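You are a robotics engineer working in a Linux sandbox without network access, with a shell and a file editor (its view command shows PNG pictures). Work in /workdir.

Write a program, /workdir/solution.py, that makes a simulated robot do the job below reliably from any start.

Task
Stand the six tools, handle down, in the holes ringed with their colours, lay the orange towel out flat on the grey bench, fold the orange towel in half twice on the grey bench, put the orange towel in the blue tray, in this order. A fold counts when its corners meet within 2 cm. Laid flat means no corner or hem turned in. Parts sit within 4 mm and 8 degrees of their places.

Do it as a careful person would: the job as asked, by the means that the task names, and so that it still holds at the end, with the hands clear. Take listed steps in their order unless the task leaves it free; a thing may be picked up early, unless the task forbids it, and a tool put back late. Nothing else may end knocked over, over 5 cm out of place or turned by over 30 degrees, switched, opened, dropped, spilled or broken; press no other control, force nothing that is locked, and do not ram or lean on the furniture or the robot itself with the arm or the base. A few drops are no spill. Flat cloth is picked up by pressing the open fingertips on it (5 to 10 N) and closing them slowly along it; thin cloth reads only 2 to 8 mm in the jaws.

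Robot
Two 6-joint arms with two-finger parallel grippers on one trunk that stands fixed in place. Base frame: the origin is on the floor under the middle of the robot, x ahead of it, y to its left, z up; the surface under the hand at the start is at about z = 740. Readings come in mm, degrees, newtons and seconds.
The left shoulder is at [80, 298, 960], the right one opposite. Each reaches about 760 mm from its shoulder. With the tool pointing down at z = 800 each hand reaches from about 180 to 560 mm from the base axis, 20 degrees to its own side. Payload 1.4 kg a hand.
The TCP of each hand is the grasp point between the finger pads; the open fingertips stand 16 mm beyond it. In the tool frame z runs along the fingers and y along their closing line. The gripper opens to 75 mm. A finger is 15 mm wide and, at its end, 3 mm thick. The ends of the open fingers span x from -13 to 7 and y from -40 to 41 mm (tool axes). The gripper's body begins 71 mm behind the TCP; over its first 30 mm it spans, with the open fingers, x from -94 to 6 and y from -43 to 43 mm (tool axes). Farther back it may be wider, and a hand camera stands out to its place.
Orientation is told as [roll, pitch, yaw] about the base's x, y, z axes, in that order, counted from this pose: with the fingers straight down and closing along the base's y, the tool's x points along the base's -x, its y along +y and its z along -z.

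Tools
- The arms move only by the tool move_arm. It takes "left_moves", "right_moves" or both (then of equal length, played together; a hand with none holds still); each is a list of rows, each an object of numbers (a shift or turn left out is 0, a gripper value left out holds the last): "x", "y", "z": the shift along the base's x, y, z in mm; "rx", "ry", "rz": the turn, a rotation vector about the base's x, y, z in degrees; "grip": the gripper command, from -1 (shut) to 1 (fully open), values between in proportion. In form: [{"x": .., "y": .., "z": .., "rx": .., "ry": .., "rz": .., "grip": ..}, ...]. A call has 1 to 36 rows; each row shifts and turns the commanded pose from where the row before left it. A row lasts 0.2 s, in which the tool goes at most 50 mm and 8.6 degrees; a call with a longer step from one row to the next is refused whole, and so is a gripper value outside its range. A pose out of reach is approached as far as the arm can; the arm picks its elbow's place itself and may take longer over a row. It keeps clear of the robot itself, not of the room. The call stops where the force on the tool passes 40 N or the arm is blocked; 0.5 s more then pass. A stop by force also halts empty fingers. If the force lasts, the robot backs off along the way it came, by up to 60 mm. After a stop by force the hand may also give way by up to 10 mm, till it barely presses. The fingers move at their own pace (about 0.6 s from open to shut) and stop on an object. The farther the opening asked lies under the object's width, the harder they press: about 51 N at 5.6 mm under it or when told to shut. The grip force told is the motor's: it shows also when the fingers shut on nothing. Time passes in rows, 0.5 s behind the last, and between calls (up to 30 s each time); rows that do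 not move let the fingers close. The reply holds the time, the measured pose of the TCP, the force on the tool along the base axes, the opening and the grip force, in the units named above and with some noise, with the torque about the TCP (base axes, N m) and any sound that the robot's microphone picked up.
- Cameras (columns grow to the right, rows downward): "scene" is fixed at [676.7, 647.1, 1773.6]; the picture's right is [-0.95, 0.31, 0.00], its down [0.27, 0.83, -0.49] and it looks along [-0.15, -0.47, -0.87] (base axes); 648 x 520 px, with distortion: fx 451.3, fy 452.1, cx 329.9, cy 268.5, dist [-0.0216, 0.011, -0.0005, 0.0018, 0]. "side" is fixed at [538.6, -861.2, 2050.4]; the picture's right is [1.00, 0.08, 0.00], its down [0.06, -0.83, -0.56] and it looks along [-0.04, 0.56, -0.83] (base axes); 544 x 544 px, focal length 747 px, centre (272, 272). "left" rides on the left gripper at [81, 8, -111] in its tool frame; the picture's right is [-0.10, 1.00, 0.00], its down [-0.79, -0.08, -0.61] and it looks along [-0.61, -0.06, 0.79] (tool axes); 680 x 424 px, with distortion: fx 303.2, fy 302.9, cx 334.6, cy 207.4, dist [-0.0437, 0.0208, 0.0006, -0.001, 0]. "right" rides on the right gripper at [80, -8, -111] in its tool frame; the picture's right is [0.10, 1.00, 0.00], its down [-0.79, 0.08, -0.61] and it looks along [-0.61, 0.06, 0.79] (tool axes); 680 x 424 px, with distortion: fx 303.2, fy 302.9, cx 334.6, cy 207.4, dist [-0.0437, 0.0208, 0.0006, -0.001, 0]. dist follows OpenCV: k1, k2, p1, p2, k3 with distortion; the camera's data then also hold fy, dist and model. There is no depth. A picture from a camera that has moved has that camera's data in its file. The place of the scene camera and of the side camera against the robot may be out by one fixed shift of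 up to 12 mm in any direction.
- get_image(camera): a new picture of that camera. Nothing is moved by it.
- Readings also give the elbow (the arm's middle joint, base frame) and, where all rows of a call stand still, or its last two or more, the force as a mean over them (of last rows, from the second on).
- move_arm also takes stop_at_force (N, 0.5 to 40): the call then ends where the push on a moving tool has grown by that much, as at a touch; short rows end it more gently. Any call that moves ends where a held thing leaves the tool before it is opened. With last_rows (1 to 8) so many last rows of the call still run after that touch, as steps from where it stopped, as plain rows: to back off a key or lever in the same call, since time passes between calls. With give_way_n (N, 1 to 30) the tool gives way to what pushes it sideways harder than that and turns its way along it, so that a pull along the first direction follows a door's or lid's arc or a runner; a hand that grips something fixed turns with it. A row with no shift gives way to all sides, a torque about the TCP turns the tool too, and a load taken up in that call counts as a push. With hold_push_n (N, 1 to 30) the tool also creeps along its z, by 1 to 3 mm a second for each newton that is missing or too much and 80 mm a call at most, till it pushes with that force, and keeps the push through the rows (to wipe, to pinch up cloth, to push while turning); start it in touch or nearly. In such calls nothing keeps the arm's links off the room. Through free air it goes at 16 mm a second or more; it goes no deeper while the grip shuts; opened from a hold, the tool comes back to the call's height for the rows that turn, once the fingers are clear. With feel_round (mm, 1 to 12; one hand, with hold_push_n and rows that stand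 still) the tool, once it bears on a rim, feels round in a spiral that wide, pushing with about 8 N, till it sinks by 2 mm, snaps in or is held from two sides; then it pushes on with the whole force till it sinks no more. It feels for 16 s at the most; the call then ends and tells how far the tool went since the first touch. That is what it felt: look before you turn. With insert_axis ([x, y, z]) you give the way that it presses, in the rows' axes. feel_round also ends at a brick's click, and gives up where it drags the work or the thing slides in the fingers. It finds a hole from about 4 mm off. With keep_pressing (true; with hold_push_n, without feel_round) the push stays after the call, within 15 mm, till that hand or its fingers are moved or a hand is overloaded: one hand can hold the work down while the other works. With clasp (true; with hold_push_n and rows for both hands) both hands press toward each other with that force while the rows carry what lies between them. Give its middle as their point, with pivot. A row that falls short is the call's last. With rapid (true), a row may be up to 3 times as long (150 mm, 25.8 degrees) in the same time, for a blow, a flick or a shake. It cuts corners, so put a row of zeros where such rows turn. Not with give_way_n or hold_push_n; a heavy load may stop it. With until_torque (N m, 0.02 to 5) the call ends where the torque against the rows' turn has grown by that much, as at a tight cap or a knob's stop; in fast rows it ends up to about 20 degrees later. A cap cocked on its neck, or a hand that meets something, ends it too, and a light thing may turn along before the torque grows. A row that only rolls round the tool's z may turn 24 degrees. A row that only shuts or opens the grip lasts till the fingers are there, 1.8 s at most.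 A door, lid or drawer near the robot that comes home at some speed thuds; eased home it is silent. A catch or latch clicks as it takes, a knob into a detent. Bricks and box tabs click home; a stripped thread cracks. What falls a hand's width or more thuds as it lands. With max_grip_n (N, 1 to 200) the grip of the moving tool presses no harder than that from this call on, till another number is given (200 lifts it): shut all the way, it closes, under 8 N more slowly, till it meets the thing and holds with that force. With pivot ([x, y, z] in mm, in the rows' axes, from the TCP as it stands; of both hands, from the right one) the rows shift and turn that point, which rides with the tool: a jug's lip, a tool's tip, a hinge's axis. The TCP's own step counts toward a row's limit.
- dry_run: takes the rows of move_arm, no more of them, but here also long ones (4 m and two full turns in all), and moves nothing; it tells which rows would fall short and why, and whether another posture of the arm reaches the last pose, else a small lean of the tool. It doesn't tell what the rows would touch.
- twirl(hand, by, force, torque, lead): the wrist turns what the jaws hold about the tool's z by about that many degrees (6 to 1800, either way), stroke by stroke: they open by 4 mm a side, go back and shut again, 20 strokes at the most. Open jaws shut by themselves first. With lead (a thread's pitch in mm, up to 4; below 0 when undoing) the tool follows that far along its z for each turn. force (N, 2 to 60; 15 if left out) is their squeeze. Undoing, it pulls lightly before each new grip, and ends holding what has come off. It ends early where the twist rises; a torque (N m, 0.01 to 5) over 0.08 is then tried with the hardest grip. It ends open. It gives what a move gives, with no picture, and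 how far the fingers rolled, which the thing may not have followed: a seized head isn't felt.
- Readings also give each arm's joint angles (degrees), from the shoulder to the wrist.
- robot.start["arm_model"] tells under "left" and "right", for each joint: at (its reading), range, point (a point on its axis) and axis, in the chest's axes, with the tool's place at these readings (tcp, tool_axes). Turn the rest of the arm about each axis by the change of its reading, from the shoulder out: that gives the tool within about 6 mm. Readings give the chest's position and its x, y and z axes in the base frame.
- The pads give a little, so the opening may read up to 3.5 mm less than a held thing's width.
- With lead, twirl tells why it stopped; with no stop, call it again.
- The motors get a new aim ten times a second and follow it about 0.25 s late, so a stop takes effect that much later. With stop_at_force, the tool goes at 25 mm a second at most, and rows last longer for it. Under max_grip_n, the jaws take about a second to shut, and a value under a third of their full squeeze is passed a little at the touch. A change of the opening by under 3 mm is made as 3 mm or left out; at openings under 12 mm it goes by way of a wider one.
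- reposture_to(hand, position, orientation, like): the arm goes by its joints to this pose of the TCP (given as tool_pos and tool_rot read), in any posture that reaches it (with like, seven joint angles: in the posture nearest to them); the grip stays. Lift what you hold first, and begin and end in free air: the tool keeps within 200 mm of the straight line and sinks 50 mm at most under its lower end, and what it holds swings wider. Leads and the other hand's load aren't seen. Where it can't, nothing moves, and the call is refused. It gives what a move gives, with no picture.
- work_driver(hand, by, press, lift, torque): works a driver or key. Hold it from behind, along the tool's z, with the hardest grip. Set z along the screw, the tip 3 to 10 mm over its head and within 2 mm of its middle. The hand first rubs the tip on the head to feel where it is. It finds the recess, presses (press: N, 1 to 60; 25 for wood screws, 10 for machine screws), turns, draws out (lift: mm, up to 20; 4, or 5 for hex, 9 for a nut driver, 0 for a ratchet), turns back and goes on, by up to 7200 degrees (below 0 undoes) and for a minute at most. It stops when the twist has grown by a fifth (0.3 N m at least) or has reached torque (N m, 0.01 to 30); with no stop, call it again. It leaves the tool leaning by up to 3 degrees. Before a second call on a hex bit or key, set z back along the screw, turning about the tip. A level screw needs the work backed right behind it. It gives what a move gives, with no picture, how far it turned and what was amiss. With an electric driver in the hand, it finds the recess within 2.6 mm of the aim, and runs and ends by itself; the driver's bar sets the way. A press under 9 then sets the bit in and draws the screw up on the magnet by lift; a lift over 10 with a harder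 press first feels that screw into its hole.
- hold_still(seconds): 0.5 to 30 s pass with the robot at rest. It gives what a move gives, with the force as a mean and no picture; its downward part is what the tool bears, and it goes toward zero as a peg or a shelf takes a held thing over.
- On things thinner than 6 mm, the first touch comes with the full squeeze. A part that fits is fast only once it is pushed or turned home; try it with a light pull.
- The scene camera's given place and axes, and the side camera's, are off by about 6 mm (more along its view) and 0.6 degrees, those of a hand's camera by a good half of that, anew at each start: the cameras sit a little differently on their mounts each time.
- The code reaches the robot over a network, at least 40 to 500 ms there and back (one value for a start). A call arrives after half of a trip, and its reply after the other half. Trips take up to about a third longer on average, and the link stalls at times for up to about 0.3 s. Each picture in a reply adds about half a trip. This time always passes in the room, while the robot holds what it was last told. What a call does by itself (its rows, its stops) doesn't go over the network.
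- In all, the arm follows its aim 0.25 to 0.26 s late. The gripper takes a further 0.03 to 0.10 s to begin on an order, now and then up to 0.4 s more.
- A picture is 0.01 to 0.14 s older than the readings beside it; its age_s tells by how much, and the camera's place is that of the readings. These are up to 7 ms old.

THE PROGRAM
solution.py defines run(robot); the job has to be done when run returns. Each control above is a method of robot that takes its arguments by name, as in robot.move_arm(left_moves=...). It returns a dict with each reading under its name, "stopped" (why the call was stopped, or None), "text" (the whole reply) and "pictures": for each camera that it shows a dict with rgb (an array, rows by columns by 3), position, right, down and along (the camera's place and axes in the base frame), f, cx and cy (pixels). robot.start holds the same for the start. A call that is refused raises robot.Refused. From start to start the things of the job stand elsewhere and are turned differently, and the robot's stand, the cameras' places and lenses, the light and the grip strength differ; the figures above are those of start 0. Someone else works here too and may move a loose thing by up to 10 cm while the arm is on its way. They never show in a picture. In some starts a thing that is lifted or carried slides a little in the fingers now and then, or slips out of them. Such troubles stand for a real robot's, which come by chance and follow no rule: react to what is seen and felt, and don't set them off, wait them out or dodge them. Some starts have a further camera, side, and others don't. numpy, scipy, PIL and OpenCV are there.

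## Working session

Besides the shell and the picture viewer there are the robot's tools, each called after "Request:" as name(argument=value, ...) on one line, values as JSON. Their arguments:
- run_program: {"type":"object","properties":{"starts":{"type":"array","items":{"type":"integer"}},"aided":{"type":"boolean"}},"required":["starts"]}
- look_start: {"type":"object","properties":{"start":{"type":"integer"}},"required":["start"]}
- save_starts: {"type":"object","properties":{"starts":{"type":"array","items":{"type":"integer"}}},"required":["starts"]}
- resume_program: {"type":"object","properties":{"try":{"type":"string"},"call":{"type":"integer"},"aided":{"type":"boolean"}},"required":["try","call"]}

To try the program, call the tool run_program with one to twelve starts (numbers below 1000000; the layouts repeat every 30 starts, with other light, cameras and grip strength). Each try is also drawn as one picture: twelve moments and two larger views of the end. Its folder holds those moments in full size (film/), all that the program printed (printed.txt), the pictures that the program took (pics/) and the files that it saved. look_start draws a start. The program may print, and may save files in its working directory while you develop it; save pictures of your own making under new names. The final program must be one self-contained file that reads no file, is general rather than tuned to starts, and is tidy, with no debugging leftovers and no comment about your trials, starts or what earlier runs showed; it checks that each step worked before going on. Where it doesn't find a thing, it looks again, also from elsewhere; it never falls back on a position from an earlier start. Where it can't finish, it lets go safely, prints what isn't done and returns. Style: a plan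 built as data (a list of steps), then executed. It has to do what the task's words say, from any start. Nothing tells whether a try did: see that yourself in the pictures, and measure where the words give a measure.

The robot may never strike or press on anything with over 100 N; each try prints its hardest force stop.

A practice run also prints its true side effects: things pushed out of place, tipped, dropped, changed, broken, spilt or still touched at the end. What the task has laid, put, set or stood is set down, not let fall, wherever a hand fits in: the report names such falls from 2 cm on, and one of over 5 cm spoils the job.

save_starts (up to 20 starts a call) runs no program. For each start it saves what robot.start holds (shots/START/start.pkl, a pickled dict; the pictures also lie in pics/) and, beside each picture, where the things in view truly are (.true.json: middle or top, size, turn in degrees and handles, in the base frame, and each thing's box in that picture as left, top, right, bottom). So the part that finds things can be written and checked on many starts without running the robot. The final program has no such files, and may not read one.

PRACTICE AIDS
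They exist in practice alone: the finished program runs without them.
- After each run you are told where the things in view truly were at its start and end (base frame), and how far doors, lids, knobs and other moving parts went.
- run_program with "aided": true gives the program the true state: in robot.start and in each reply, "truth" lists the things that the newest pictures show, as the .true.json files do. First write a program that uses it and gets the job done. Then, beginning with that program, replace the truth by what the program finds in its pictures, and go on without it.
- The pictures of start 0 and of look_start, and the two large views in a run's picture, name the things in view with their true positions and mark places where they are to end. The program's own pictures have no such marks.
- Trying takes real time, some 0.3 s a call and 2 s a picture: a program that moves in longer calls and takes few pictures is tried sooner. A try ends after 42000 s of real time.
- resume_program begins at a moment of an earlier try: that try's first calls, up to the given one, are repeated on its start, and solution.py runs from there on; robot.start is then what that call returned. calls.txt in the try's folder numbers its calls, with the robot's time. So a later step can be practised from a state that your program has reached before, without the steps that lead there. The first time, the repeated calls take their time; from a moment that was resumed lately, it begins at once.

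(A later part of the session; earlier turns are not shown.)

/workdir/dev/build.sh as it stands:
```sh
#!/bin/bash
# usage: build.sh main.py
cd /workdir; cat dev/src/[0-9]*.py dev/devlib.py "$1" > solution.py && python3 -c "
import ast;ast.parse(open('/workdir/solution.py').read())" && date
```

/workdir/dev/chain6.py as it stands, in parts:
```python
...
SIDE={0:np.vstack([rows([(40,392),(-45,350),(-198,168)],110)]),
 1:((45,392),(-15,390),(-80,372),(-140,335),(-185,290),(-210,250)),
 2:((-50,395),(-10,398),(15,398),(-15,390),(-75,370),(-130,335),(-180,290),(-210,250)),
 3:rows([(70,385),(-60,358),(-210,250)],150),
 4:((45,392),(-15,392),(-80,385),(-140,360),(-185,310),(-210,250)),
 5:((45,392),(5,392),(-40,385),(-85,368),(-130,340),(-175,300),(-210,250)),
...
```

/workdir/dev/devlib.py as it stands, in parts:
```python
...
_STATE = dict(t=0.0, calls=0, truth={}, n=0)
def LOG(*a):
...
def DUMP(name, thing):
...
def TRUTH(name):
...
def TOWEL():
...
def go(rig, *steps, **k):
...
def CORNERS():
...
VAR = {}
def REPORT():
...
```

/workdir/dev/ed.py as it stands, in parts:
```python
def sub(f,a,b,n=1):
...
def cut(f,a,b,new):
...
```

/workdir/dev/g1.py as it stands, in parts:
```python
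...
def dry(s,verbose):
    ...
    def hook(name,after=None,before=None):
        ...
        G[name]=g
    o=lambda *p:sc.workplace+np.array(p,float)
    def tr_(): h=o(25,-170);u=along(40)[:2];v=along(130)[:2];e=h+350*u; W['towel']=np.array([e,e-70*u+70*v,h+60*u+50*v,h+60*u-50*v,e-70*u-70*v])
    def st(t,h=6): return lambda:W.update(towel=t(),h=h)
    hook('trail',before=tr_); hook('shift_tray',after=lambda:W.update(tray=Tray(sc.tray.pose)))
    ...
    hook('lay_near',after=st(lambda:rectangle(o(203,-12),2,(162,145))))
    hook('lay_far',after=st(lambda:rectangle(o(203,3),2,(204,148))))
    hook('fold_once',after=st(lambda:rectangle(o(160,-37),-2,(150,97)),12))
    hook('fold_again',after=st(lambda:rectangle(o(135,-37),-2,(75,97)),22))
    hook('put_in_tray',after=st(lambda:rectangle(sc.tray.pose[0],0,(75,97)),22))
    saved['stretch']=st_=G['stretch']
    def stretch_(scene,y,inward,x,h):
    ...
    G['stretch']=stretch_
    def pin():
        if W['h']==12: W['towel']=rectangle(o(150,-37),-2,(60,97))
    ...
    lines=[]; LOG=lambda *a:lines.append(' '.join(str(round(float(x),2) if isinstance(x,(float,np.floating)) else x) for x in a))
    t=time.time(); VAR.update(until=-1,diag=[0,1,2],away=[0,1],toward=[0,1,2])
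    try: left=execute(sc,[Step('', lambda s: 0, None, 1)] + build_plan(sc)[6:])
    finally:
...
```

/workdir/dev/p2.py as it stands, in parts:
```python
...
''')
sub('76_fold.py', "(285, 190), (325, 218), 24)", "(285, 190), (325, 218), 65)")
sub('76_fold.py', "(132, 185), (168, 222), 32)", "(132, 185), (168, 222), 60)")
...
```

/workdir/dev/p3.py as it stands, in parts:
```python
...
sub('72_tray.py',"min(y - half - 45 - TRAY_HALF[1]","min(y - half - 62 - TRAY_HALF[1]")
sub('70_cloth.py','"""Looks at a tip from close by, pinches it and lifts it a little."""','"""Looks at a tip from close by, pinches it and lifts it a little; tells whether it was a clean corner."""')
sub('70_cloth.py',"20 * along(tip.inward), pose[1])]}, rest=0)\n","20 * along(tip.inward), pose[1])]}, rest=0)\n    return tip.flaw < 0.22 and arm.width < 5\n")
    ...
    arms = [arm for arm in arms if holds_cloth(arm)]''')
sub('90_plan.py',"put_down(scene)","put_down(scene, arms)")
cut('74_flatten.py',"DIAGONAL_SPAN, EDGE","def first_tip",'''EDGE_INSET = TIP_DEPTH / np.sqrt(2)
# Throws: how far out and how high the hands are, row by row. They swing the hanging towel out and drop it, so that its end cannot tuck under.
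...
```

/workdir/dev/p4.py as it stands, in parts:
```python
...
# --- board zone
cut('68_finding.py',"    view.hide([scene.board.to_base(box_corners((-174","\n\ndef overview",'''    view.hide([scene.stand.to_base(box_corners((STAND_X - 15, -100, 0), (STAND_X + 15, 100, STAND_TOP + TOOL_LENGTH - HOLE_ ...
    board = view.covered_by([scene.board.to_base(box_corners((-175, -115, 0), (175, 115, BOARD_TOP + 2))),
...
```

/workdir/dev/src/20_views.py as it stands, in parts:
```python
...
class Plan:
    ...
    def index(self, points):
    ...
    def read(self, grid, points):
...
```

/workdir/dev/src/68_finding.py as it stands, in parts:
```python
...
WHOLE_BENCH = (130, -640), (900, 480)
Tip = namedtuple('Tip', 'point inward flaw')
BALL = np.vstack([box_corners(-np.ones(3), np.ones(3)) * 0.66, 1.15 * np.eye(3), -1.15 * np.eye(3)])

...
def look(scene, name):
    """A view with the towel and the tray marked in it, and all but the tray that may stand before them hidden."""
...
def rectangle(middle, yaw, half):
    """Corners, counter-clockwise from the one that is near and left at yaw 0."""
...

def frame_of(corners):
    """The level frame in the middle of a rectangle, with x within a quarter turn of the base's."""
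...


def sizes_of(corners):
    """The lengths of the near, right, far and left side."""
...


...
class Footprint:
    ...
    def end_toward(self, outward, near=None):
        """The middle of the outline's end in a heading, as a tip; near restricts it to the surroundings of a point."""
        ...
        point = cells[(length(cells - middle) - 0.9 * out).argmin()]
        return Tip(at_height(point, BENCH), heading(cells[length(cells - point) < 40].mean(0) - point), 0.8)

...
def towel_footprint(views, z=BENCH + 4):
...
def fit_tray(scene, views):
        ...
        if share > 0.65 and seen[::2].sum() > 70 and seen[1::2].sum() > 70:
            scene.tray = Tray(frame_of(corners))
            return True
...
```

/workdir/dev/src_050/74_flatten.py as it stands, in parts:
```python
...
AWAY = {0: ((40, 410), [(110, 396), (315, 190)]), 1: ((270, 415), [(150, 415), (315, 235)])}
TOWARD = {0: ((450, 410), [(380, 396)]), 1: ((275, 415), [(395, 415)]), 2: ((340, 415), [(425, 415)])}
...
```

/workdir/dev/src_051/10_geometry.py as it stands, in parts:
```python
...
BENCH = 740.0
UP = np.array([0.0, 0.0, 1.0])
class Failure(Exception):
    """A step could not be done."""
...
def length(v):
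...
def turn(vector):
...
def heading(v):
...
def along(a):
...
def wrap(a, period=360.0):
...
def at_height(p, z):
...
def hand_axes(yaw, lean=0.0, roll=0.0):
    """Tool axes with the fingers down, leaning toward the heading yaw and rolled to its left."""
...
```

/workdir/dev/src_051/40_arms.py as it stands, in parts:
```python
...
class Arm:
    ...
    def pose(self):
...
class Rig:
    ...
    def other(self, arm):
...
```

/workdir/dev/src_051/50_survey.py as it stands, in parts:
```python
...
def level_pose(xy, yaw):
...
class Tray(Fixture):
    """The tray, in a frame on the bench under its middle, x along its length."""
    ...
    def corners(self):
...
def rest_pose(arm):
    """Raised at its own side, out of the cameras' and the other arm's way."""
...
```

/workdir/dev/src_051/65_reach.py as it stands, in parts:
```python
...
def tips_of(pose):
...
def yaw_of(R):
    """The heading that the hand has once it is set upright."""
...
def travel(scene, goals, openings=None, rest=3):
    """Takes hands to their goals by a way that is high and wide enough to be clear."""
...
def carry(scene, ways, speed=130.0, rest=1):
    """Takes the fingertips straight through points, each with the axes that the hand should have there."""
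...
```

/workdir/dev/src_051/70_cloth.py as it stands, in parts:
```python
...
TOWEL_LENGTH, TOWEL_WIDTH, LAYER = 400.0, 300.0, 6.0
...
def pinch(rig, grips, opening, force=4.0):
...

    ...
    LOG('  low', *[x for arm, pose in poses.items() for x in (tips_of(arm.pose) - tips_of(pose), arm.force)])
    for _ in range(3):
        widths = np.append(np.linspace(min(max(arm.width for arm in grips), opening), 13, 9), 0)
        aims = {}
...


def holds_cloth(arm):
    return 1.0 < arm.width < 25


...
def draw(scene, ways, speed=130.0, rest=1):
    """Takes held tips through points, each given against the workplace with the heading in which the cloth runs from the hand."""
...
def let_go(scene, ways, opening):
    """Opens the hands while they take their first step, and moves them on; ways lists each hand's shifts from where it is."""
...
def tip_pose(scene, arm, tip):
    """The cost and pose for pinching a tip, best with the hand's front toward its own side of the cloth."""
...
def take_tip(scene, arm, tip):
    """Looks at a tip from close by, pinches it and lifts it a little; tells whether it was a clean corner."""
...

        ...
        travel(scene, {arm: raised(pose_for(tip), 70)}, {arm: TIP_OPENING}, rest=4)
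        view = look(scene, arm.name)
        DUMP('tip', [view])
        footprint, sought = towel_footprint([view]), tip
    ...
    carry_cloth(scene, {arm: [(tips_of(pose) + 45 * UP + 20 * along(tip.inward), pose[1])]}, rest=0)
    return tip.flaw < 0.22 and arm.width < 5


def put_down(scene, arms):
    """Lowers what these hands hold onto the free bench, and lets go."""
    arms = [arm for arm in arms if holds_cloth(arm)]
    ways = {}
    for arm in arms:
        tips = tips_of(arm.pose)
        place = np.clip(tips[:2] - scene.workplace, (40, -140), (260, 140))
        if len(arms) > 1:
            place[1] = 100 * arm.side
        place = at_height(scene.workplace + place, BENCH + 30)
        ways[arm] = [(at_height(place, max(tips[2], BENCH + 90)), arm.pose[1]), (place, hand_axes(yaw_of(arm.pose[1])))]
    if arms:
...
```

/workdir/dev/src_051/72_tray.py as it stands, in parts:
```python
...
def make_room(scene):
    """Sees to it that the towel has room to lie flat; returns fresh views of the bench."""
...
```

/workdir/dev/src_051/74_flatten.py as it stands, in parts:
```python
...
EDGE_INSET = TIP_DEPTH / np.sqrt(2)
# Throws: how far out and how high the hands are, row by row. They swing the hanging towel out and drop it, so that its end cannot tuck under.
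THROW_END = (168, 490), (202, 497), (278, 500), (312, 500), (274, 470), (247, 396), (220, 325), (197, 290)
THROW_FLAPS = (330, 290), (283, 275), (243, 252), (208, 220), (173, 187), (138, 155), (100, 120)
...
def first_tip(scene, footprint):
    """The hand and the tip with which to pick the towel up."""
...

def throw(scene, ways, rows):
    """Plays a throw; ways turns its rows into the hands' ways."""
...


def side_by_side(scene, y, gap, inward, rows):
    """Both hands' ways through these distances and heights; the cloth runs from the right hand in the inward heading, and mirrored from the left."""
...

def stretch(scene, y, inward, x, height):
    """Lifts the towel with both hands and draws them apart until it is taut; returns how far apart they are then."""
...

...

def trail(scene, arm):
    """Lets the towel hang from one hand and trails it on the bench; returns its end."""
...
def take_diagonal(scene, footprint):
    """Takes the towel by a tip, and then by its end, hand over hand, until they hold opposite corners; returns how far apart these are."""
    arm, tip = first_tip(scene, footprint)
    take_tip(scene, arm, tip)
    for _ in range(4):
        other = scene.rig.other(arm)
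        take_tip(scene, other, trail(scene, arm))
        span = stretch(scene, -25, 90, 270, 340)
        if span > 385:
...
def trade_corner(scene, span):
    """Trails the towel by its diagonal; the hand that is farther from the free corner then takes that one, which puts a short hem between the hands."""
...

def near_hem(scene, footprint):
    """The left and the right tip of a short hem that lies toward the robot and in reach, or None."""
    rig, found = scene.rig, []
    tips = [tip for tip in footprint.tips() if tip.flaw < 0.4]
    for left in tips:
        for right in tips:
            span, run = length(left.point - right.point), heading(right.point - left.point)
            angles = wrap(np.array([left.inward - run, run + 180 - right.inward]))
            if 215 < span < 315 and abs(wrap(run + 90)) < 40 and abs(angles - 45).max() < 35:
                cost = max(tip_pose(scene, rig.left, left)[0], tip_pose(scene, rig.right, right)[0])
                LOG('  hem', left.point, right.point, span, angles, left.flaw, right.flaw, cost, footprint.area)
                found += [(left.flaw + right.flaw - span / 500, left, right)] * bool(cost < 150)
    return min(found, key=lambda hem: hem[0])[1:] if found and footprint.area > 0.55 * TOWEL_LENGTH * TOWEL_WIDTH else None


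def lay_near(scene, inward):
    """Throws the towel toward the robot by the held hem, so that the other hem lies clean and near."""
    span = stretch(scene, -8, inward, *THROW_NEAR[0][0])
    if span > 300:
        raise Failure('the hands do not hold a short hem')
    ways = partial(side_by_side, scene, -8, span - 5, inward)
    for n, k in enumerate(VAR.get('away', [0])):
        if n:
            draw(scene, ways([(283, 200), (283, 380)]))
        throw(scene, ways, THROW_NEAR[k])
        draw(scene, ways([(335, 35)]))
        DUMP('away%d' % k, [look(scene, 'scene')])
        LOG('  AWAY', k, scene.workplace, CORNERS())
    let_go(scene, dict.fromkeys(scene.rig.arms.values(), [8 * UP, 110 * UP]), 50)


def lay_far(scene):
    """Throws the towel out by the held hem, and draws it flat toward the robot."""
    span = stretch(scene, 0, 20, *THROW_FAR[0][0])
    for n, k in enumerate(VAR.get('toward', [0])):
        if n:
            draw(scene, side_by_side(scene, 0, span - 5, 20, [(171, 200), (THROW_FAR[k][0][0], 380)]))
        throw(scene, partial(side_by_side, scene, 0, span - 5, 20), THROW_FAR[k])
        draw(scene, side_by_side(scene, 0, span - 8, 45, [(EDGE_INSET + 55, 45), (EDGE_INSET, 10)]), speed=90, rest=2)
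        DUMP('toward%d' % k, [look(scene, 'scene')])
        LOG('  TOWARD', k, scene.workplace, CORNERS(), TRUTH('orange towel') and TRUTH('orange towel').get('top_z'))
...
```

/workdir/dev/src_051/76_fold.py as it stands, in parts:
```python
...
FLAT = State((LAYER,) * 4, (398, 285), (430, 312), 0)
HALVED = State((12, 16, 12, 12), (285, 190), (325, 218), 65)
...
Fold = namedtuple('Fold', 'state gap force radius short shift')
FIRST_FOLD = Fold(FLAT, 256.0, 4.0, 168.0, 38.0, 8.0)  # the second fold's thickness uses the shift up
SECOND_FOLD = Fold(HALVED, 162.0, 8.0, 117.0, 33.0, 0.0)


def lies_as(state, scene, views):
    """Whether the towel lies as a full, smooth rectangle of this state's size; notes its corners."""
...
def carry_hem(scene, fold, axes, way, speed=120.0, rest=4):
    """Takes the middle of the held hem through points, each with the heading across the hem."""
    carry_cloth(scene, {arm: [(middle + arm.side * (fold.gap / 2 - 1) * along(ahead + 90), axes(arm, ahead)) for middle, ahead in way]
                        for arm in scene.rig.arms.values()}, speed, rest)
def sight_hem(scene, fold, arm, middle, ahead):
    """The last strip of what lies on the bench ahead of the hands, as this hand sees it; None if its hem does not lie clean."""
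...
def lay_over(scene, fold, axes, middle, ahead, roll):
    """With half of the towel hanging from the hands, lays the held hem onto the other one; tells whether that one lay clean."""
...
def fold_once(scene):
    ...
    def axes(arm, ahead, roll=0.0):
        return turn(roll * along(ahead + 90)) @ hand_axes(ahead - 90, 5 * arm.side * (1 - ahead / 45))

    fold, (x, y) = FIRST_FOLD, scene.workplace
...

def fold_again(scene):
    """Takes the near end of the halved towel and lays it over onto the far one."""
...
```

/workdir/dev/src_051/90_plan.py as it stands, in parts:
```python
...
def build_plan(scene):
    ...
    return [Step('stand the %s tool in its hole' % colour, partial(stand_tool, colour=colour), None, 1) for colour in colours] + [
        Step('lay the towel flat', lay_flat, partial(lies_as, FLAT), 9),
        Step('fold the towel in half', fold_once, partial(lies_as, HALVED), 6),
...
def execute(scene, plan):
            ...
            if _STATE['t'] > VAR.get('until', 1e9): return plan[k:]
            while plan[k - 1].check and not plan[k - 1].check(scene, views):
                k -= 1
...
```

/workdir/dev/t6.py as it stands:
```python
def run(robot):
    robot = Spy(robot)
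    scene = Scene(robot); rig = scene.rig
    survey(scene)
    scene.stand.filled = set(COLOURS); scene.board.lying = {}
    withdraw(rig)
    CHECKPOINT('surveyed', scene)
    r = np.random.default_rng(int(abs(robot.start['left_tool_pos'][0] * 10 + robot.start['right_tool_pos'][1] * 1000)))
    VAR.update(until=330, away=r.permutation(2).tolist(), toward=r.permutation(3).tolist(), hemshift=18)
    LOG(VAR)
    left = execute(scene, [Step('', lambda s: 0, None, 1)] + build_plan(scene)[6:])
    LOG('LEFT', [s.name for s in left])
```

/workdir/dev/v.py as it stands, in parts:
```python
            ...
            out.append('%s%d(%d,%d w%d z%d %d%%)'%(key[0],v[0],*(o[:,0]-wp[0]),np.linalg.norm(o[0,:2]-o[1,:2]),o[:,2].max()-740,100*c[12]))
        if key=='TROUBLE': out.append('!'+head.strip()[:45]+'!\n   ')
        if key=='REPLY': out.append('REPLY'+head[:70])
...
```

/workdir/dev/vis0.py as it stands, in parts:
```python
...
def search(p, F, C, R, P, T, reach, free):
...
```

```bash
cd /workdir/dev; cat > p5.py <<'EOF'
from ed import *
F='74_flatten.py'
cut(F,"THROW_END =","def throw(",'''THROW_END = (168, 490), (202, 497), (278, 500), (320, 500), (318, 495), (280, 460), (247, 396), (220, 325), (197, 290)
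THROW_FLAPS = (330, 290), (283, 275), (243, 252), (208, 220), (173, 187), (138, 155), (100, 120)
THROW_NEAR = {2: ((298, 422), (290, 431), (216, 427), (138, 434), (135, 435), (188, 371), (209, 297), (216, 236), (222, 213)),
              3: ((290, 420), (230, 424), (160, 432), (140, 428), (145, 415), (170, 375), (190, 305), (215, 235), (240, 200))}
THROW_FAR = {3: ((180, 420), (235, 426), (320, 432), (375, 430), (375, 420), (345, 385), (310, 315), (275, 245), (230, 195), (195, 170)),
             4: ((180, 420), (235, 426), (320, 432), (380, 428), (360, 405), (305, 350), (250, 280), (205, 215), (180, 170)),
             6: ((176, 417), (224, 429), (306, 429), (385, 435), (383, 425), (327, 364), (308, 288), (256, 230), (215, 195))}
HEM_SPAN = 250.0  # between hands that hold a short hem taut by its corners


def pick_up(scene, footprint):
    """Takes the towel by its best tip or, failing that, by its middle; returns the hand that has it."""
    rig, middle = scene.rig, at_height(footprint.cells.mean(0), BENCH)
    for tips in ([footprint.end_toward(a) for a in range(0, 360, 45)] + footprint.tips(), [Tip(middle, a, SHAPELESS) for a in range(0, 360, 90)]):
        options = [(tip_pose(scene, arm, tip)[0] + 400 * tip.flaw - 0.6 * length(tip.point - middle) + 60 * (arm is rig.left), arm, tip)
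                   for tip in tips for arm in (rig.right, rig.left)]
        _, arm, tip = min(options, key=lambda option: option[0])
        try:
            take_tip(scene, arm, tip)
            return arm
        except Failure as failure:
            LOG('TROUBLE', failure, CORNERS())
            put_down(scene, [arm])
            travel(scene, {arm: rest_pose(arm)})
    raise Failure('neither hand gets hold of the towel')


''')
cut(F,"def stretch(","def trail(",'''def stretch(scene):
    """Lifts the towel with both hands and draws them apart until it is taut; returns how far apart they are then."""
    def span():
        return length(tips_of(scene.rig.left.pose) - tips_of(scene.rig.right.pose))

    draw(scene, side_by_side(scene, -25, np.clip(span(), 215, 380), 90, [(200, 200), (270, 300)]), rest=0)
    for gap in (285, 380, 470):
        if gap > span() + 30:
            draw(scene, side_by_side(scene, -25, gap, 90, [(270, 300)]), speed=70, rest=2)
            LOG('  stretch', gap, span(), *[x for arm in scene.rig.arms.values() for x in (arm.width, arm.force)], CORNERS())
            if span() < gap - 18:
                break
    return span()


''')
sub(F,"""    arm, tip = first_tip(scene, footprint)
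    take_tip(scene, arm, tip)
""","""    arm = pick_up(scene, footprint)
""")
sub(F,"stretch(scene, -25, 90, 270, 340)","stretch(scene)")
cut(F,"def near_hem(",None,'''def near_hem(scene, footprint):
    """The left and the right tip of a short hem that lies toward the robot and in reach, or None."""
    rig, found = scene.rig, []
    tips = [tip for tip in footprint.tips() if tip.flaw < 0.4] + [footprint.end_toward(a) for a in (135, -135)]
    for left in tips:
        for right in tips:
            span, run = length(left.point - right.point), heading(right.point - left.point)
            angles = wrap(np.array([left.inward - run, run + 180 - right.inward]))
            if 235 < span < 325 and abs(wrap(run + 90)) < 40 and abs(angles - 45).max() < 40:
                cost = max(tip_pose(scene, rig.left, left)[0], tip_pose(scene, rig.right, right)[0])
                LOG('  hem', left.point, right.point, span, angles, left.flaw, right.flaw, cost, footprint.area)
                found += [(left.flaw + right.flaw - span / 500, left, right)] * bool(cost < 150)
    return min(found, key=lambda hem: hem[0])[1:] if found and footprint.area > 0.55 * TOWEL_LENGTH * TOWEL_WIDTH else None


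def lay_near(scene, inward):
    """Throws the towel toward the robot by the held hem, so that the other hem lies clean and near."""
    ways = partial(side_by_side, scene, -25, HEM_SPAN, inward)
    for k in VAR['rng'].permutation([2, 3]):
        draw(scene, ways([(230, 200), (THROW_NEAR[k][0][0], 380)]), rest=0)
        throw(scene, ways, THROW_NEAR[k])
        draw(scene, ways([(335, 190), (335, 35)]))
        DUMP('away%d' % k, [look(scene, 'scene')])
        LOG('  AWAY', k, scene.workplace, CORNERS())
    let_go(scene, dict.fromkeys(scene.rig.arms.values(), [8 * UP, 110 * UP]), 50)


def lay_far(scene):
    """Throws the towel out by the held hem, and draws it flat toward the robot."""
    ways = partial(side_by_side, scene, -4, HEM_SPAN, 20)
    for n, k in enumerate([*VAR['rng'].permutation([3, 4, 6]), *VAR['rng'].permutation([3, 4, 6])]):
        draw(scene, ways([(171, 200), (THROW_FAR[k][0][0], 380)]), rest=0)
        throw(scene, ways, THROW_FAR[k])
        draw(scene, side_by_side(scene, -4, HEM_SPAN, 45, [(EDGE_INSET + 55, 45), (EDGE_INSET, 10)]), speed=90, rest=2)
        DUMP('toward%d' % k, [look(scene, 'scene')])
        LOG('  TOWARD', k, scene.workplace, CORNERS(), TRUTH('orange towel') and TRUTH('orange towel').get('top_z'))
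        if n >= 2 - 2 * VAR.get('thrown', 0) and np.sort(TOWEL()[:, 0])[2] - scene.workplace[0] > 402:
            break
    VAR['thrown'] = 1
    let_go(scene, {arm: [np.array([-3, 3 * arm.side, 6]), np.array([-12, 12 * arm.side, 70])] for arm in scene.rig.arms.values()}, 40)


def lies_flat(scene, views):
    """Whether the towel lies flat, and on the workplace."""
    return lies_as(FLAT, scene, views) and length(scene.towel[:2].mean(0) - scene.workplace) < 45 and abs(frame_yaw(scene.towel)) < 10


def lay_flat(scene):
    """Spreads the towel out on the workplace, whatever state it is in.

    A near hem is thrown out; if that does not do, the towel is turned end for end, and at last taken up anew."""
    arms, hems = list(scene.rig.arms.values()), 0
    for _ in range(16):
        views = make_room(scene)
        if lies_flat(scene, views):
            return
        LOG('UNFLAT', REPORT())
        if _STATE['t'] > VAR.get('until', 1e9): break
        footprint = towel_footprint(views)
        hem = near_hem(scene, footprint) if hems < 7 else None
        hems = hems + 1 if hem else 0
        try:
            if not hem:
                trade_corner(scene, take_diagonal(scene, footprint))
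                lay_near(scene, 160)
            elif all([take_tip(scene, arm, tip) for arm, tip in zip(arms, hem)]) and hems % 4:
                lay_far(scene)
            else:
                lay_near(scene, 20)
        except Failure as failure:
            print('Taking the towel up again: %s.' % failure)
            LOG('TROUBLE', failure, CORNERS())
            put_down(scene, arms)
    raise Failure('it does not come to lie flat')
''')
sub('68_finding.py',"Tip = namedtuple('Tip', 'point inward flaw')","Tip = namedtuple('Tip', 'point inward flaw')\nROUNDED, SHAPELESS = 0.8, 1.0  # the flaws of a mere end of the outline, and of a place within it")
sub('68_finding.py',"mean(0) - point), 0.8)","mean(0) - point), ROUNDED)")
cut('68_finding.py',"def frame_of(","def sizes_of",'''def frame_yaw(corners):
    """The heading of a rectangle's sides, within a quarter turn of the base's x."""
    return wrap(heading(corners[2] + corners[3] - corners[0] - corners[1]), 180)


''')
sub('68_finding.py',"Tray(frame_of(corners))","Tray(level_pose(corners.mean(0), frame_yaw(corners)))")
C='70_cloth.py'
sub(C,"1.0 < arm.width < 25","1.0 < arm.width < 40")
sub(C,"""        view = look(scene, arm.name)
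        DUMP('tip', [view])""","""        if tip.flaw == SHAPELESS:
            break
        view = look(scene, arm.name)
        DUMP('tip', [view])""")
sub(C,"tip.flaw < 0.22 and arm.width < 5","tip.flaw < 0.3 and arm.width < 5.6")
cut(C,"def put_down(",None,'''def put_down(scene, arms):
    """Lowers what these hands hold onto the free bench, and lets go."""
    ways, arms = {}, [arm for arm in arms if holds_cloth(arm)]
    for arm in arms:
        tips, both = tips_of(arm.pose), holds_cloth(scene.rig.other(arm))
        place = at_height(scene.workplace + [np.clip(tips[0] - scene.workplace[0], 40 if both else 150, 260), 135 * arm.side * both], BENCH + 30)
        ways[arm] = [(at_height(place, max(tips[2], BENCH + 90)), arm.pose[1]), (place, hand_axes(yaw_of(arm.pose[1])))]
    if arms:
        carry(scene, ways, speed=110)
        let_go(scene, dict.fromkeys(arms, [8 * UP, 110 * UP]), 45)
''')
G='76_fold.py'
sub(G,"(fold.gap / 2 - 1) *","(fold.gap / 2 + 3) *")
sub(G,"""        return turn(roll * along(ahead + 90)) @ hand_axes(ahead - 90, 5 * arm.side * (1 - ahead / 45))
""","""        swerve, leans = (0, (5, -5)) if arm is scene.rig.left else (8, (-22, 5))
        return turn(roll * along(ahead + 90)) @ hand_axes(ahead - 90 + swerve, np.interp(ahead, (0, 90), leans))
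""")
cut(G,"    for _ in range(3):\n        carry_hem(scene, fold, axes, [(hem + [0, 0, 405]","def fold_again",'''    for n, k in enumerate([*VAR['rng'].permutation([0, 7, 8]), 7, 8, 7, 8]):
        way = [(hem + [0, s, z], 90) for s, z in THROW_ACROSS[k]]
        carry_hem(scene, fold, axes, [(hem + [0, 0, 405], 90), way[0]], rest=8)
        LOG('  hang', CORNERS())
        carry_hem(scene, fold, axes, way[1:], speed=None if k else 110, rest=0)
        apex = hem + [0, -198, fold.radius]
        LOG('  landed', hem, CORNERS())
        carry_hem(scene, fold, axes, [(hem + [0, -210, 250], 90)], speed=90)
        strips = [sight_hem(scene, fold, arm, apex, 90) for arm in scene.rig.arms.values()]
        out = [None if s is None else round(s[3 - i, 1] - hem[1] + 210) for i, s in enumerate(strips)]
        true = TOWEL()[TOWEL()[:, 2].argsort()[:2]]; true = true[true[:, 0].argsort()]
        LOG('  SIDE', k, out, (true[:, 1] - hem[1] + 210).round(), (true[:, 2] - 740).round(), (true[:, 0] - hem[0]).round())
        if n < 2 or None in out or min(true[:, 1] - hem[1] + 210 - out) < -14:
            continue
        carry_hem(scene, fold, axes, [(apex, 90)], speed=110)
        if lay_over(scene, fold, axes, apex, 90, 0):
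            return
    raise Failure('the far hem does not lie clean')


''')
sub(G,"SECOND_FOLD = Fold(HALVED, 162.0, 8.0, 117.0, 33.0, 0.0)","""SECOND_FOLD = Fold(HALVED, 162.0, 8.0, 117.0, 33.0, 0.0)
THROW_ACROSS = {0: ((40, 392), (-45, 350), (-175, 200)),
                7: ((45, 387), (-10, 380), (-62, 355), (-108, 326), (-158, 287), (-186, 256), (-192, 238)),
                8: ((45, 395), (-10, 392), (-70, 368), (-110, 325), (-150, 285), (-180, 255), (-195, 240))}""")
P='90_plan.py'
sub(P,"lay_flat, partial(lies_as, FLAT), 9)","lay_flat, lies_flat, 6)")
sub(P,"while plan[k - 1].check and not plan[k - 1].check(scene, views):","while plan[k - 1].check and not (used[step] % 3 and plan[k - 1].check(scene, views)):")
EOF
python3 p5.py; grep -n "frame_of" src/*.py
python3 - <<'EOF'
s=open('t6.py').read()
s=s.replace("VAR.update(until=330, away=r.permutation(2).tolist(), toward=r.permutation(3).tolist(), hemshift=18)","VAR.update(until=560, rng=r, hemshift=18)")
open('t6.py','w').write(s)
s=open('g1.py').read()
s=s[:s.index("    saved['stretch']")]+'''    saved['stretch']=G['stretch']; G['stretch']=lambda scene:(saved['stretch'](scene),450)[1]
    saved['TOWEL']=G['TOWEL']; G['TOWEL']=lambda:np.array([[900,900,0.]]*4)
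'''+s[s.index("    def pin():"):]
s=s.replace("VAR.update(until=-1,diag=[0,1,2],away=[0,1],toward=[0,1,2])","VAR.update(until=1,rng=np.random.default_rng(0))")
s=s.replace("hook('fold_once',after","hook('carry_hem',after=lambda:W['h']==6 and W.update(towel=rectangle(o(160,-10),0,(148,100))))\n    hook('fold_once',after")
open('g1.py','w').write(s)
s=open('v.py').read()
s=s.replace("        if key=='TROUBLE'","        if key=='SIDE': out.append('Y'+re.sub(r'[ .]+',' ',head.strip()))\n        if key=='UNFLAT': out.append('|'+str(re.search(r'open (\\S+)',l) and re.search(r'open (\\S+)',l)[1]))\n        if key=='TROUBLE'")
s=s.replace("'%s %s'%re.search(r'open (\\S+) top (\\S+)',l).groups()))","'%s %s %s'%re.search(r'open (\\S+) top (\\S+) pairs (.*?\\])',l).groups()))")
open('v.py','w').write(s)
EOF
python3 g1.py 0 4 10 3 2>&1 | tail -20
```

```text
Could not fold the towel in half: the far hem does not lie clean.
Could not fold the towel in half: the far hem does not lie clean.
Could not fold the towel in half: the far hem does not lie clean.
Could not fold the towel in half: the far hem does not lie clean.
Could not fold the towel in half: the far hem does not lie clean.
4 left ['lay the towel flat'] ['TROUBLE the far hem does not lie clean | [] None', 'TROUBLE the far hem does not lie clean | [] None', 'TROUBLE the far hem does not lie clean | [] None', 'TROUBLE the far hem does not lie clean | [] None', 'TROUBLE the far hem does not lie clean | [] None', 'TROUBLE the far hem does not lie clean | [] None'] slack (6, 61, 49) room (10, 130) travel (40.04, 73) 170
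Could not fold the towel in half: the right hand cannot get at the towel.
Could not fold the towel in half: the right hand cannot get at the towel.
Could not fold the towel in half: the right hand cannot get at the towel.
Could not fold the towel in half: the right hand cannot get at the towel.
Could not fold the towel in half: the right hand cannot get at the towel.
Could not fold the towel in half: the right hand cannot get at the towel.
10 left ['fold the towel in half'] ['TROUBLE the right hand cannot get at the towel | [] None', 'TROUBLE the right hand cannot get at the towel | [] None', 'TROUBLE the right hand cannot get at the towel | [] None', 'TROUBLE the right hand cannot get at the towel | [] None', 'TROUBLE the right hand cannot get at the towel | [] None', 'TROUBLE the right hand cannot get at the towel | [] None'] slack (6, 118, 86) room (16, 56) travel (40.0, 80) 28
Could not fold the towel in half: the far hem does not lie clean.
Could not fold the towel in half: the far hem does not lie clean.
Could not fold the towel in half: the far hem does not lie clean.
Could not fold the towel in half: the far hem does not lie clean.
Could not fold the towel in half: the far hem does not lie clean.
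Could not fold the towel in half: the far hem does not lie clean.
3 left ['lay the towel flat'] ['TROUBLE the far hem does not lie clean | [] None', 'TROUBLE the far hem does not lie clean | [] None', 'TROUBLE the far hem does not lie clean | [] None', 'TROUBLE the far hem does not lie clean | [] None', 'TROUBLE the far hem does not lie clean | [] None', 'TROUBLE the far hem does not lie clean | [] None'] slack (6, 61, 107) room (9, 56) travel (32.14, 101) 186
```

```bash
cd /workdir/dev; sed -i "s/lies_flat, 6)/lies_flat, 6)/" src/90_plan.py; sed -i "s/try: left=execute(sc,\[Step('', lambda s: 0, None, 1)\] + build_plan(sc)\[6:\])/try: left=execute(sc,[Step('', lambda s: 0, None, 1)] + [s._replace(tries=1) for s in build_plan(sc)[6:]])/" g1.py; python3 g1.py 1 10 | grep -A8 "STEP fold" | cut -c1-250 | head -12;  python3 g1.py 1 4 | grep -A22 "STEP fold" | cut -c1-290 | head -24
```

```text
STEP fold the towel in half
   travel 70 0 22.97 40.97
  sight left [[-0.0, 0.0], [0.0, 1.0], [0.0, 0.0], [-1.0, 1.0]] [312. 272.  56. 248.] 1.0 29.87 34.73
  sight right [[-0.0, -0.0], [-0.0, -0.0], [-0.0, -0.0], [-0.0, -0.0]] [128. 344.   0.   0.] 1.0 13.26 2.2
TROUBLE the right hand cannot get at the towel | [] None
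   travel 70 0 22.97 40.97
NOT DONE fold the towel in half 
  slab [[249, 182], [260, -114], [667, -98], [656, 195]] [408. 296. 408. 295.] 1.0 lack [0.9 0.2 0.7 0.7] creased 0.0 | [] None
10 left ['fold the towel in half'] ['TROUBLE the right hand cannot get at the towel | [] None'] slack (6, 118, 86) room (16, 56) travel (40.0, 80) 20
STEP fold the towel in half
   travel 70 0 29.0 47.0
  sight left [[-0.0, 0.0], [0.0, 1.0], [0.0, 1.0], [0.0, 1.0]] [312. 280.  56. 256.] 1.0 35.09 34.73
  sight right [[-0.0, -0.0], [-0.0, -0.0], [-0.0, -0.0], [-0.0, -0.0]] [136. 352.   0.   0.] 1.0 19.07 3.34
  low [-0.  0.  3.] [0.4 0.2 0.5] [0. 0. 3.] [-0.4 -0.1  0.2]
  shut [-5.1  2.  -3.2] [0.4 0.2 0.5] 4 [-5.7 -8.4 -6.8] [-0.4 -0.1  0.2] 4 | [] None
   carry {'l': '-88/4/44/77 -88/4/31/105 -89/4/12/110 -90/18/13/144 -91/34/9/180 -60/40/17/100 -30/38/13/76 -1/37/13/78', 'r': '-80/21/20/60 -80/21/22/105 -81/21/19/110 -80/25/10/144 -77/37/6/180 -46/44/24/91 -19/50/19/65 6/60/14/70'}
   carry {'l': '-1/40/18/82 -1/36/11/87 -1/36/12/89', 'r': '6/64/20/80 6/68/23/85 6/68/8/86'}
  hang | [] None
   carry {'l': '-1/36/15/86 -1/29/10/63 0/21/8/20 0/21/16/18 0/21/21/12 0/22/23/13', 'r': '6/68/32/85 6/60/35/55 7/44/14/20 7/36/16/18 7/28/7/12 7/28/20/13'}
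  landed [422.   75.9 740. ] | [] None
   carry {'l': '-1/29/35/28', 'r': '7/28/19/23'}
  apex left 4 [[570.0, 104.0], [276.0, 105.0]] [[-0.0, 2.0], [2.0, 3.0]] [  8. 104. 136.   0.] 0.85 lack [0.3 0.7] creased 0.0 | [] None
  SIDE 8 [239, None] [1034. 1034.] [-740. -740.] [478. 478.]
   carry {'l': '-1/27/22/23 -1/31/18/61 -1/36/11/87 -1/36/13/89', 'r': '7/44/32/23 6/52/16/60 6/68/23/85 6/68/14/86'}
  hang | [] None
   carry {'l': '0/32/14/84 -1/28/15/65 0/21/21/27 0/21/35/20', 'r': '7/60/12/79 7/52/8/65 7/36/7/23 7/28/30/16'}
  landed [422.   75.9 740. ] | [] None
   carry {'l': '-1/29/35/28', 'r': '7/28/19/23'}
  apex left 4 [[570.0, 104.0], [276.0, 105.0]] [[-0.0, 2.0], [2.0, 3.0]] [  8. 104. 136.   0.] 0.85 lack [0.3 0.7] creased 0.0 | [] None
  SIDE 0 [239, None] [1034. 1034.] [-740. -740.] [478. 478.]
   carry {'l': '-1/27/22/23 -1/31/18/61 -1/36/11/87 -1/36/14/89', 'r': '7/44/32/23 6/52/16/60 6/68/23/85 6/68/14/86'}
  hang | [] None
```

```bash
cd /workdir/dev; python3 - <<'EOF'
from ed import *
G='76_fold.py'
sub(G,"""        swerve, leans = (0, (5, -5)) if arm is scene.rig.left else (8, (-22, 5))
""","""        swerve, leans = (0, (5, -5)) if arm is scene.rig.left else (max(8 + y / 4, 0), (-9, 5))
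""")
sub(G,"""        strips = [sight_hem(scene, fold, arm, apex, 90) for arm in scene.rig.arms.values()]
        out = [None if s is None else round(s[3 - i, 1] - hem[1] + 210) for i, s in enumerate(strips)]
""","""        strip = sight_hem(scene, fold, scene.rig.left, apex, 90)
        out = [None] if strip is None else (strip[[3, 2], 1] - hem[1] + 210).round().tolist()
""")
EOF
python3 g1.py 0 4 10 3 14 2>&1 | tail; python3 g1.py 1 10 | grep -A400 "STEP fold" | grep -v "hang\|landed" | cut -c1-250 | sed -n '1,9p;20,60p'
```

```text
4 left [] [] slack (6, 11, 116) room (7, 138) travel (25.86, 145) 28
10 left [] [] slack (6, 76, 106) room (8, 131) travel (25.71, 138) 27
3 left [] [] slack (6, 62, 107) room (9, 56) travel (10.02, 149) 25
14 left [] [] slack (6, 45, 47) room (7, 124) travel (26.33, 131) 24
STEP fold the towel in half
   travel 70 0 22.97 40.97
  sight left [[-0.0, 0.0], [0.0, 1.0], [0.0, 0.0], [-1.0, 1.0]] [312. 272.  56. 248.] 1.0 29.87 34.73
  sight right [[-1.0, -1.0], [-0.0, -0.0], [0.0, -0.0], [-2.0, 0.0]] [104. 392.  40.   0.] 1.0 16.41 13.52
  low [ 0. -0.  3.] [ 0.4  0.6 -0.2] [0. 0. 3.] [-0.8 -0.5 -0.3]
  shut [-5.   1.5 -2.7] [ 0.4  0.6 -0.2] 4 [-5.6 -8.6 -5.5] [-0.8 -0.5 -0.3] 4 | [] None
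   carry {'l': '-87/4/39/71 -88/4/31/85 -89/4/13/90 -90/18/14/128 -91/34/10/154 -60/40/18/83 -30/38/13/79 -1/36/13/88', 'r': '-70/8/18/56 -70/8/20/85 -71/8/13/90 -71/20/16/130 -69/34/13/154 -40/41/20/73 -11/50/14/67 16/60/6/76'}
   carry {'l': '-1/40/17/96 -1/36/10/102 -1/35/10/112', 'r': '16/64/12/88 16/68/15/93 16/76/28/102'}
   carry {'l': '-1/36/14/101 -1/29/11/70 0/21/9/24 0/21/18/23 0/21/24/17 0/21/26/19', 'r': '16/68/26/91 16/60/31/62 17/44/7/24 17/36/12/23 17/36/33/17 17/28/18/19'}
   carry {'l': '0/22/22/12', 'r': '17/28/17/12'}
  apex left 4 [[564.0, 128.0], [271.0, 128.0]] [[1.0, 2.0], [3.0, 2.0]] [  8. 112. 224.   0.] 0.89 lack [0.5 0.8] creased 0.0 | [] None
  SIDE 7 [238.0, 238.0] [1010. 1010.] [-740. -740.] [485. 485.]
   carry {'l': '0/14/28/10', 'r': '17/20/18/10'}
  apex left 4 [[563.0, 128.0], [268.0, 128.0]] [[1.0, -0.0], [-1.0, 0.0]] [ 16. 112. 272.  96.] 0.84 lack [0.6 0.5] creased 0.0 | [] None
  apex right 4 [[564.0, 128.0], [272.0, 128.0]] [[1.0, -2.0], [4.0, -2.0]] [  8. 112. 128.   0.] 0.87 lack [0.2 0.5] creased 0.0 | [] None
   carry {'l': '0/13/31/19 0/6/40/15 0/12/41/17', 'r': '17/28/28/16 17/28/22/8 16/36/28/30'}
  down [-0.  0. 16.] 4 [-0. -0. 16.] 4 | [] None
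   carry {'l': '0/12/38/25 0/12/43/35', 'r': '16/36/7/30 16/44/24/35'}
   travel 70 0 16.64 34.64
  slab [[269, 104], [262, -90], [561, -100], [568, 92]] [300. 194. 300. 193.] 1.0 lack [0.9 0.2 0.4 1. ] creased 0.0 | [] None
DONE fold the towel in half 
STEP fold the towel in half again
   travel 70 0 7.71 25.71
  sight left [[-0.0, 1.0], [-0.0, 8.0], [0.0, 7.0], [0.0, 1.0]] [216. 256. 112. 216.] 1.0 33.05 32.4
  sight right [[-0.0, -1.0], [-0.0, -1.0], [0.0, -1.0], [0.0, -0.0]] [216. 208. 104. 264.] 1.0 33.91 32.4
  low [-0.  0.  3.] [ 0.4  0.6 -0.2] [-0. -0.  3.] [-0.8 -0.5 -0.3]
  shut [-16.5  15.7 -10.7] [ 0.4  0.6 -0.2] 4 [-16.5 -17.2 -11.3] [-0.8 -0.5 -0.3] 4 | [] None
   carry {'l': '-92/20/39/34 -92/21/44/31', 'r': '87/20/40/34 87/21/45/31'}
  apex left 4 [[462.0, -92.0], [469.0, 96.0]] [[-7.0, 4.0], [-7.0, -2.0]] [ 24. 112. 208.  48.] 0.62 lack [0.4 0.8] creased 0.0 | [] None
  apex right 4 [[462.0, -95.0], [469.0, 96.0]] [[-7.0, 1.0], [-7.0, -2.0]] [  8.   0. 200. 112.] 0.76 lack [0.7 0.9] creased 0.0 | [] None
   carry {'l': '-92/20/45/31 -89/25/29/31 -89/25/27/31', 'r': '87/21/47/31 85/25/33/31 85/25/31/31'}
  down [-0.  0. 22.] 4 [-0. -0. 22.] 4 | [] None
   carry {'l': '-89/25/14/31 -91/25/17/43', 'r': '85/25/19/31 86/26/22/43'}
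   travel 70 0 25.3 43.3
  slab [[319, 101], [312, -93], [461, -97], [468, 95]] [150. 194. 150. 193.] 1.0 lack [1.3 0.8 0.7 0.8] creased 0.0 | [] None
DONE fold the towel in half again 
STEP put the towel in the tray
   tray rss [ 412.8 -295.2] 0.09 [256. 312. 304. 336.] 0.99
   travel 70 0 37.14 55.14
  sight right [[0.0, 0.0], [0.0, -0.0], [0.0, -1.0], [0.0, 0.0]] [  0. 152. 192. 168.] 1.0 64.0 33.85
  low [-0. -0.  3.] [-0.8 -0.5 -0.3]
  shut [-15.2 -12.9 -16.6] [-0.8 -0.5 -0.3] 4 | [] None
   carry {'r': '-2/10/51/78 -2/10/41/102'}
   tray rss [ 412.7 -295.1] -0.03 [256. 304. 320. 320.] 0.97
  lifted 4 | [] None
   carry {'r': '0/10/41/75 0/10/45/75 0/10/47/75 0/10/51/92 0/10/49/38 0/10/49/15'}
  in 4 [-40. -86.  16.] | [] None
   carry {'r': '0/9/44/85'}
   travel 70 0 68.0 86.0
   tray rs [ 413.2 -293.8] 0.05 [ 16. 288. 224. 320.] 0.99
```

```bash
cd /workdir; dev/build.sh dev/t6.py
```

```text
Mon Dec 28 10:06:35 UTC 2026
```

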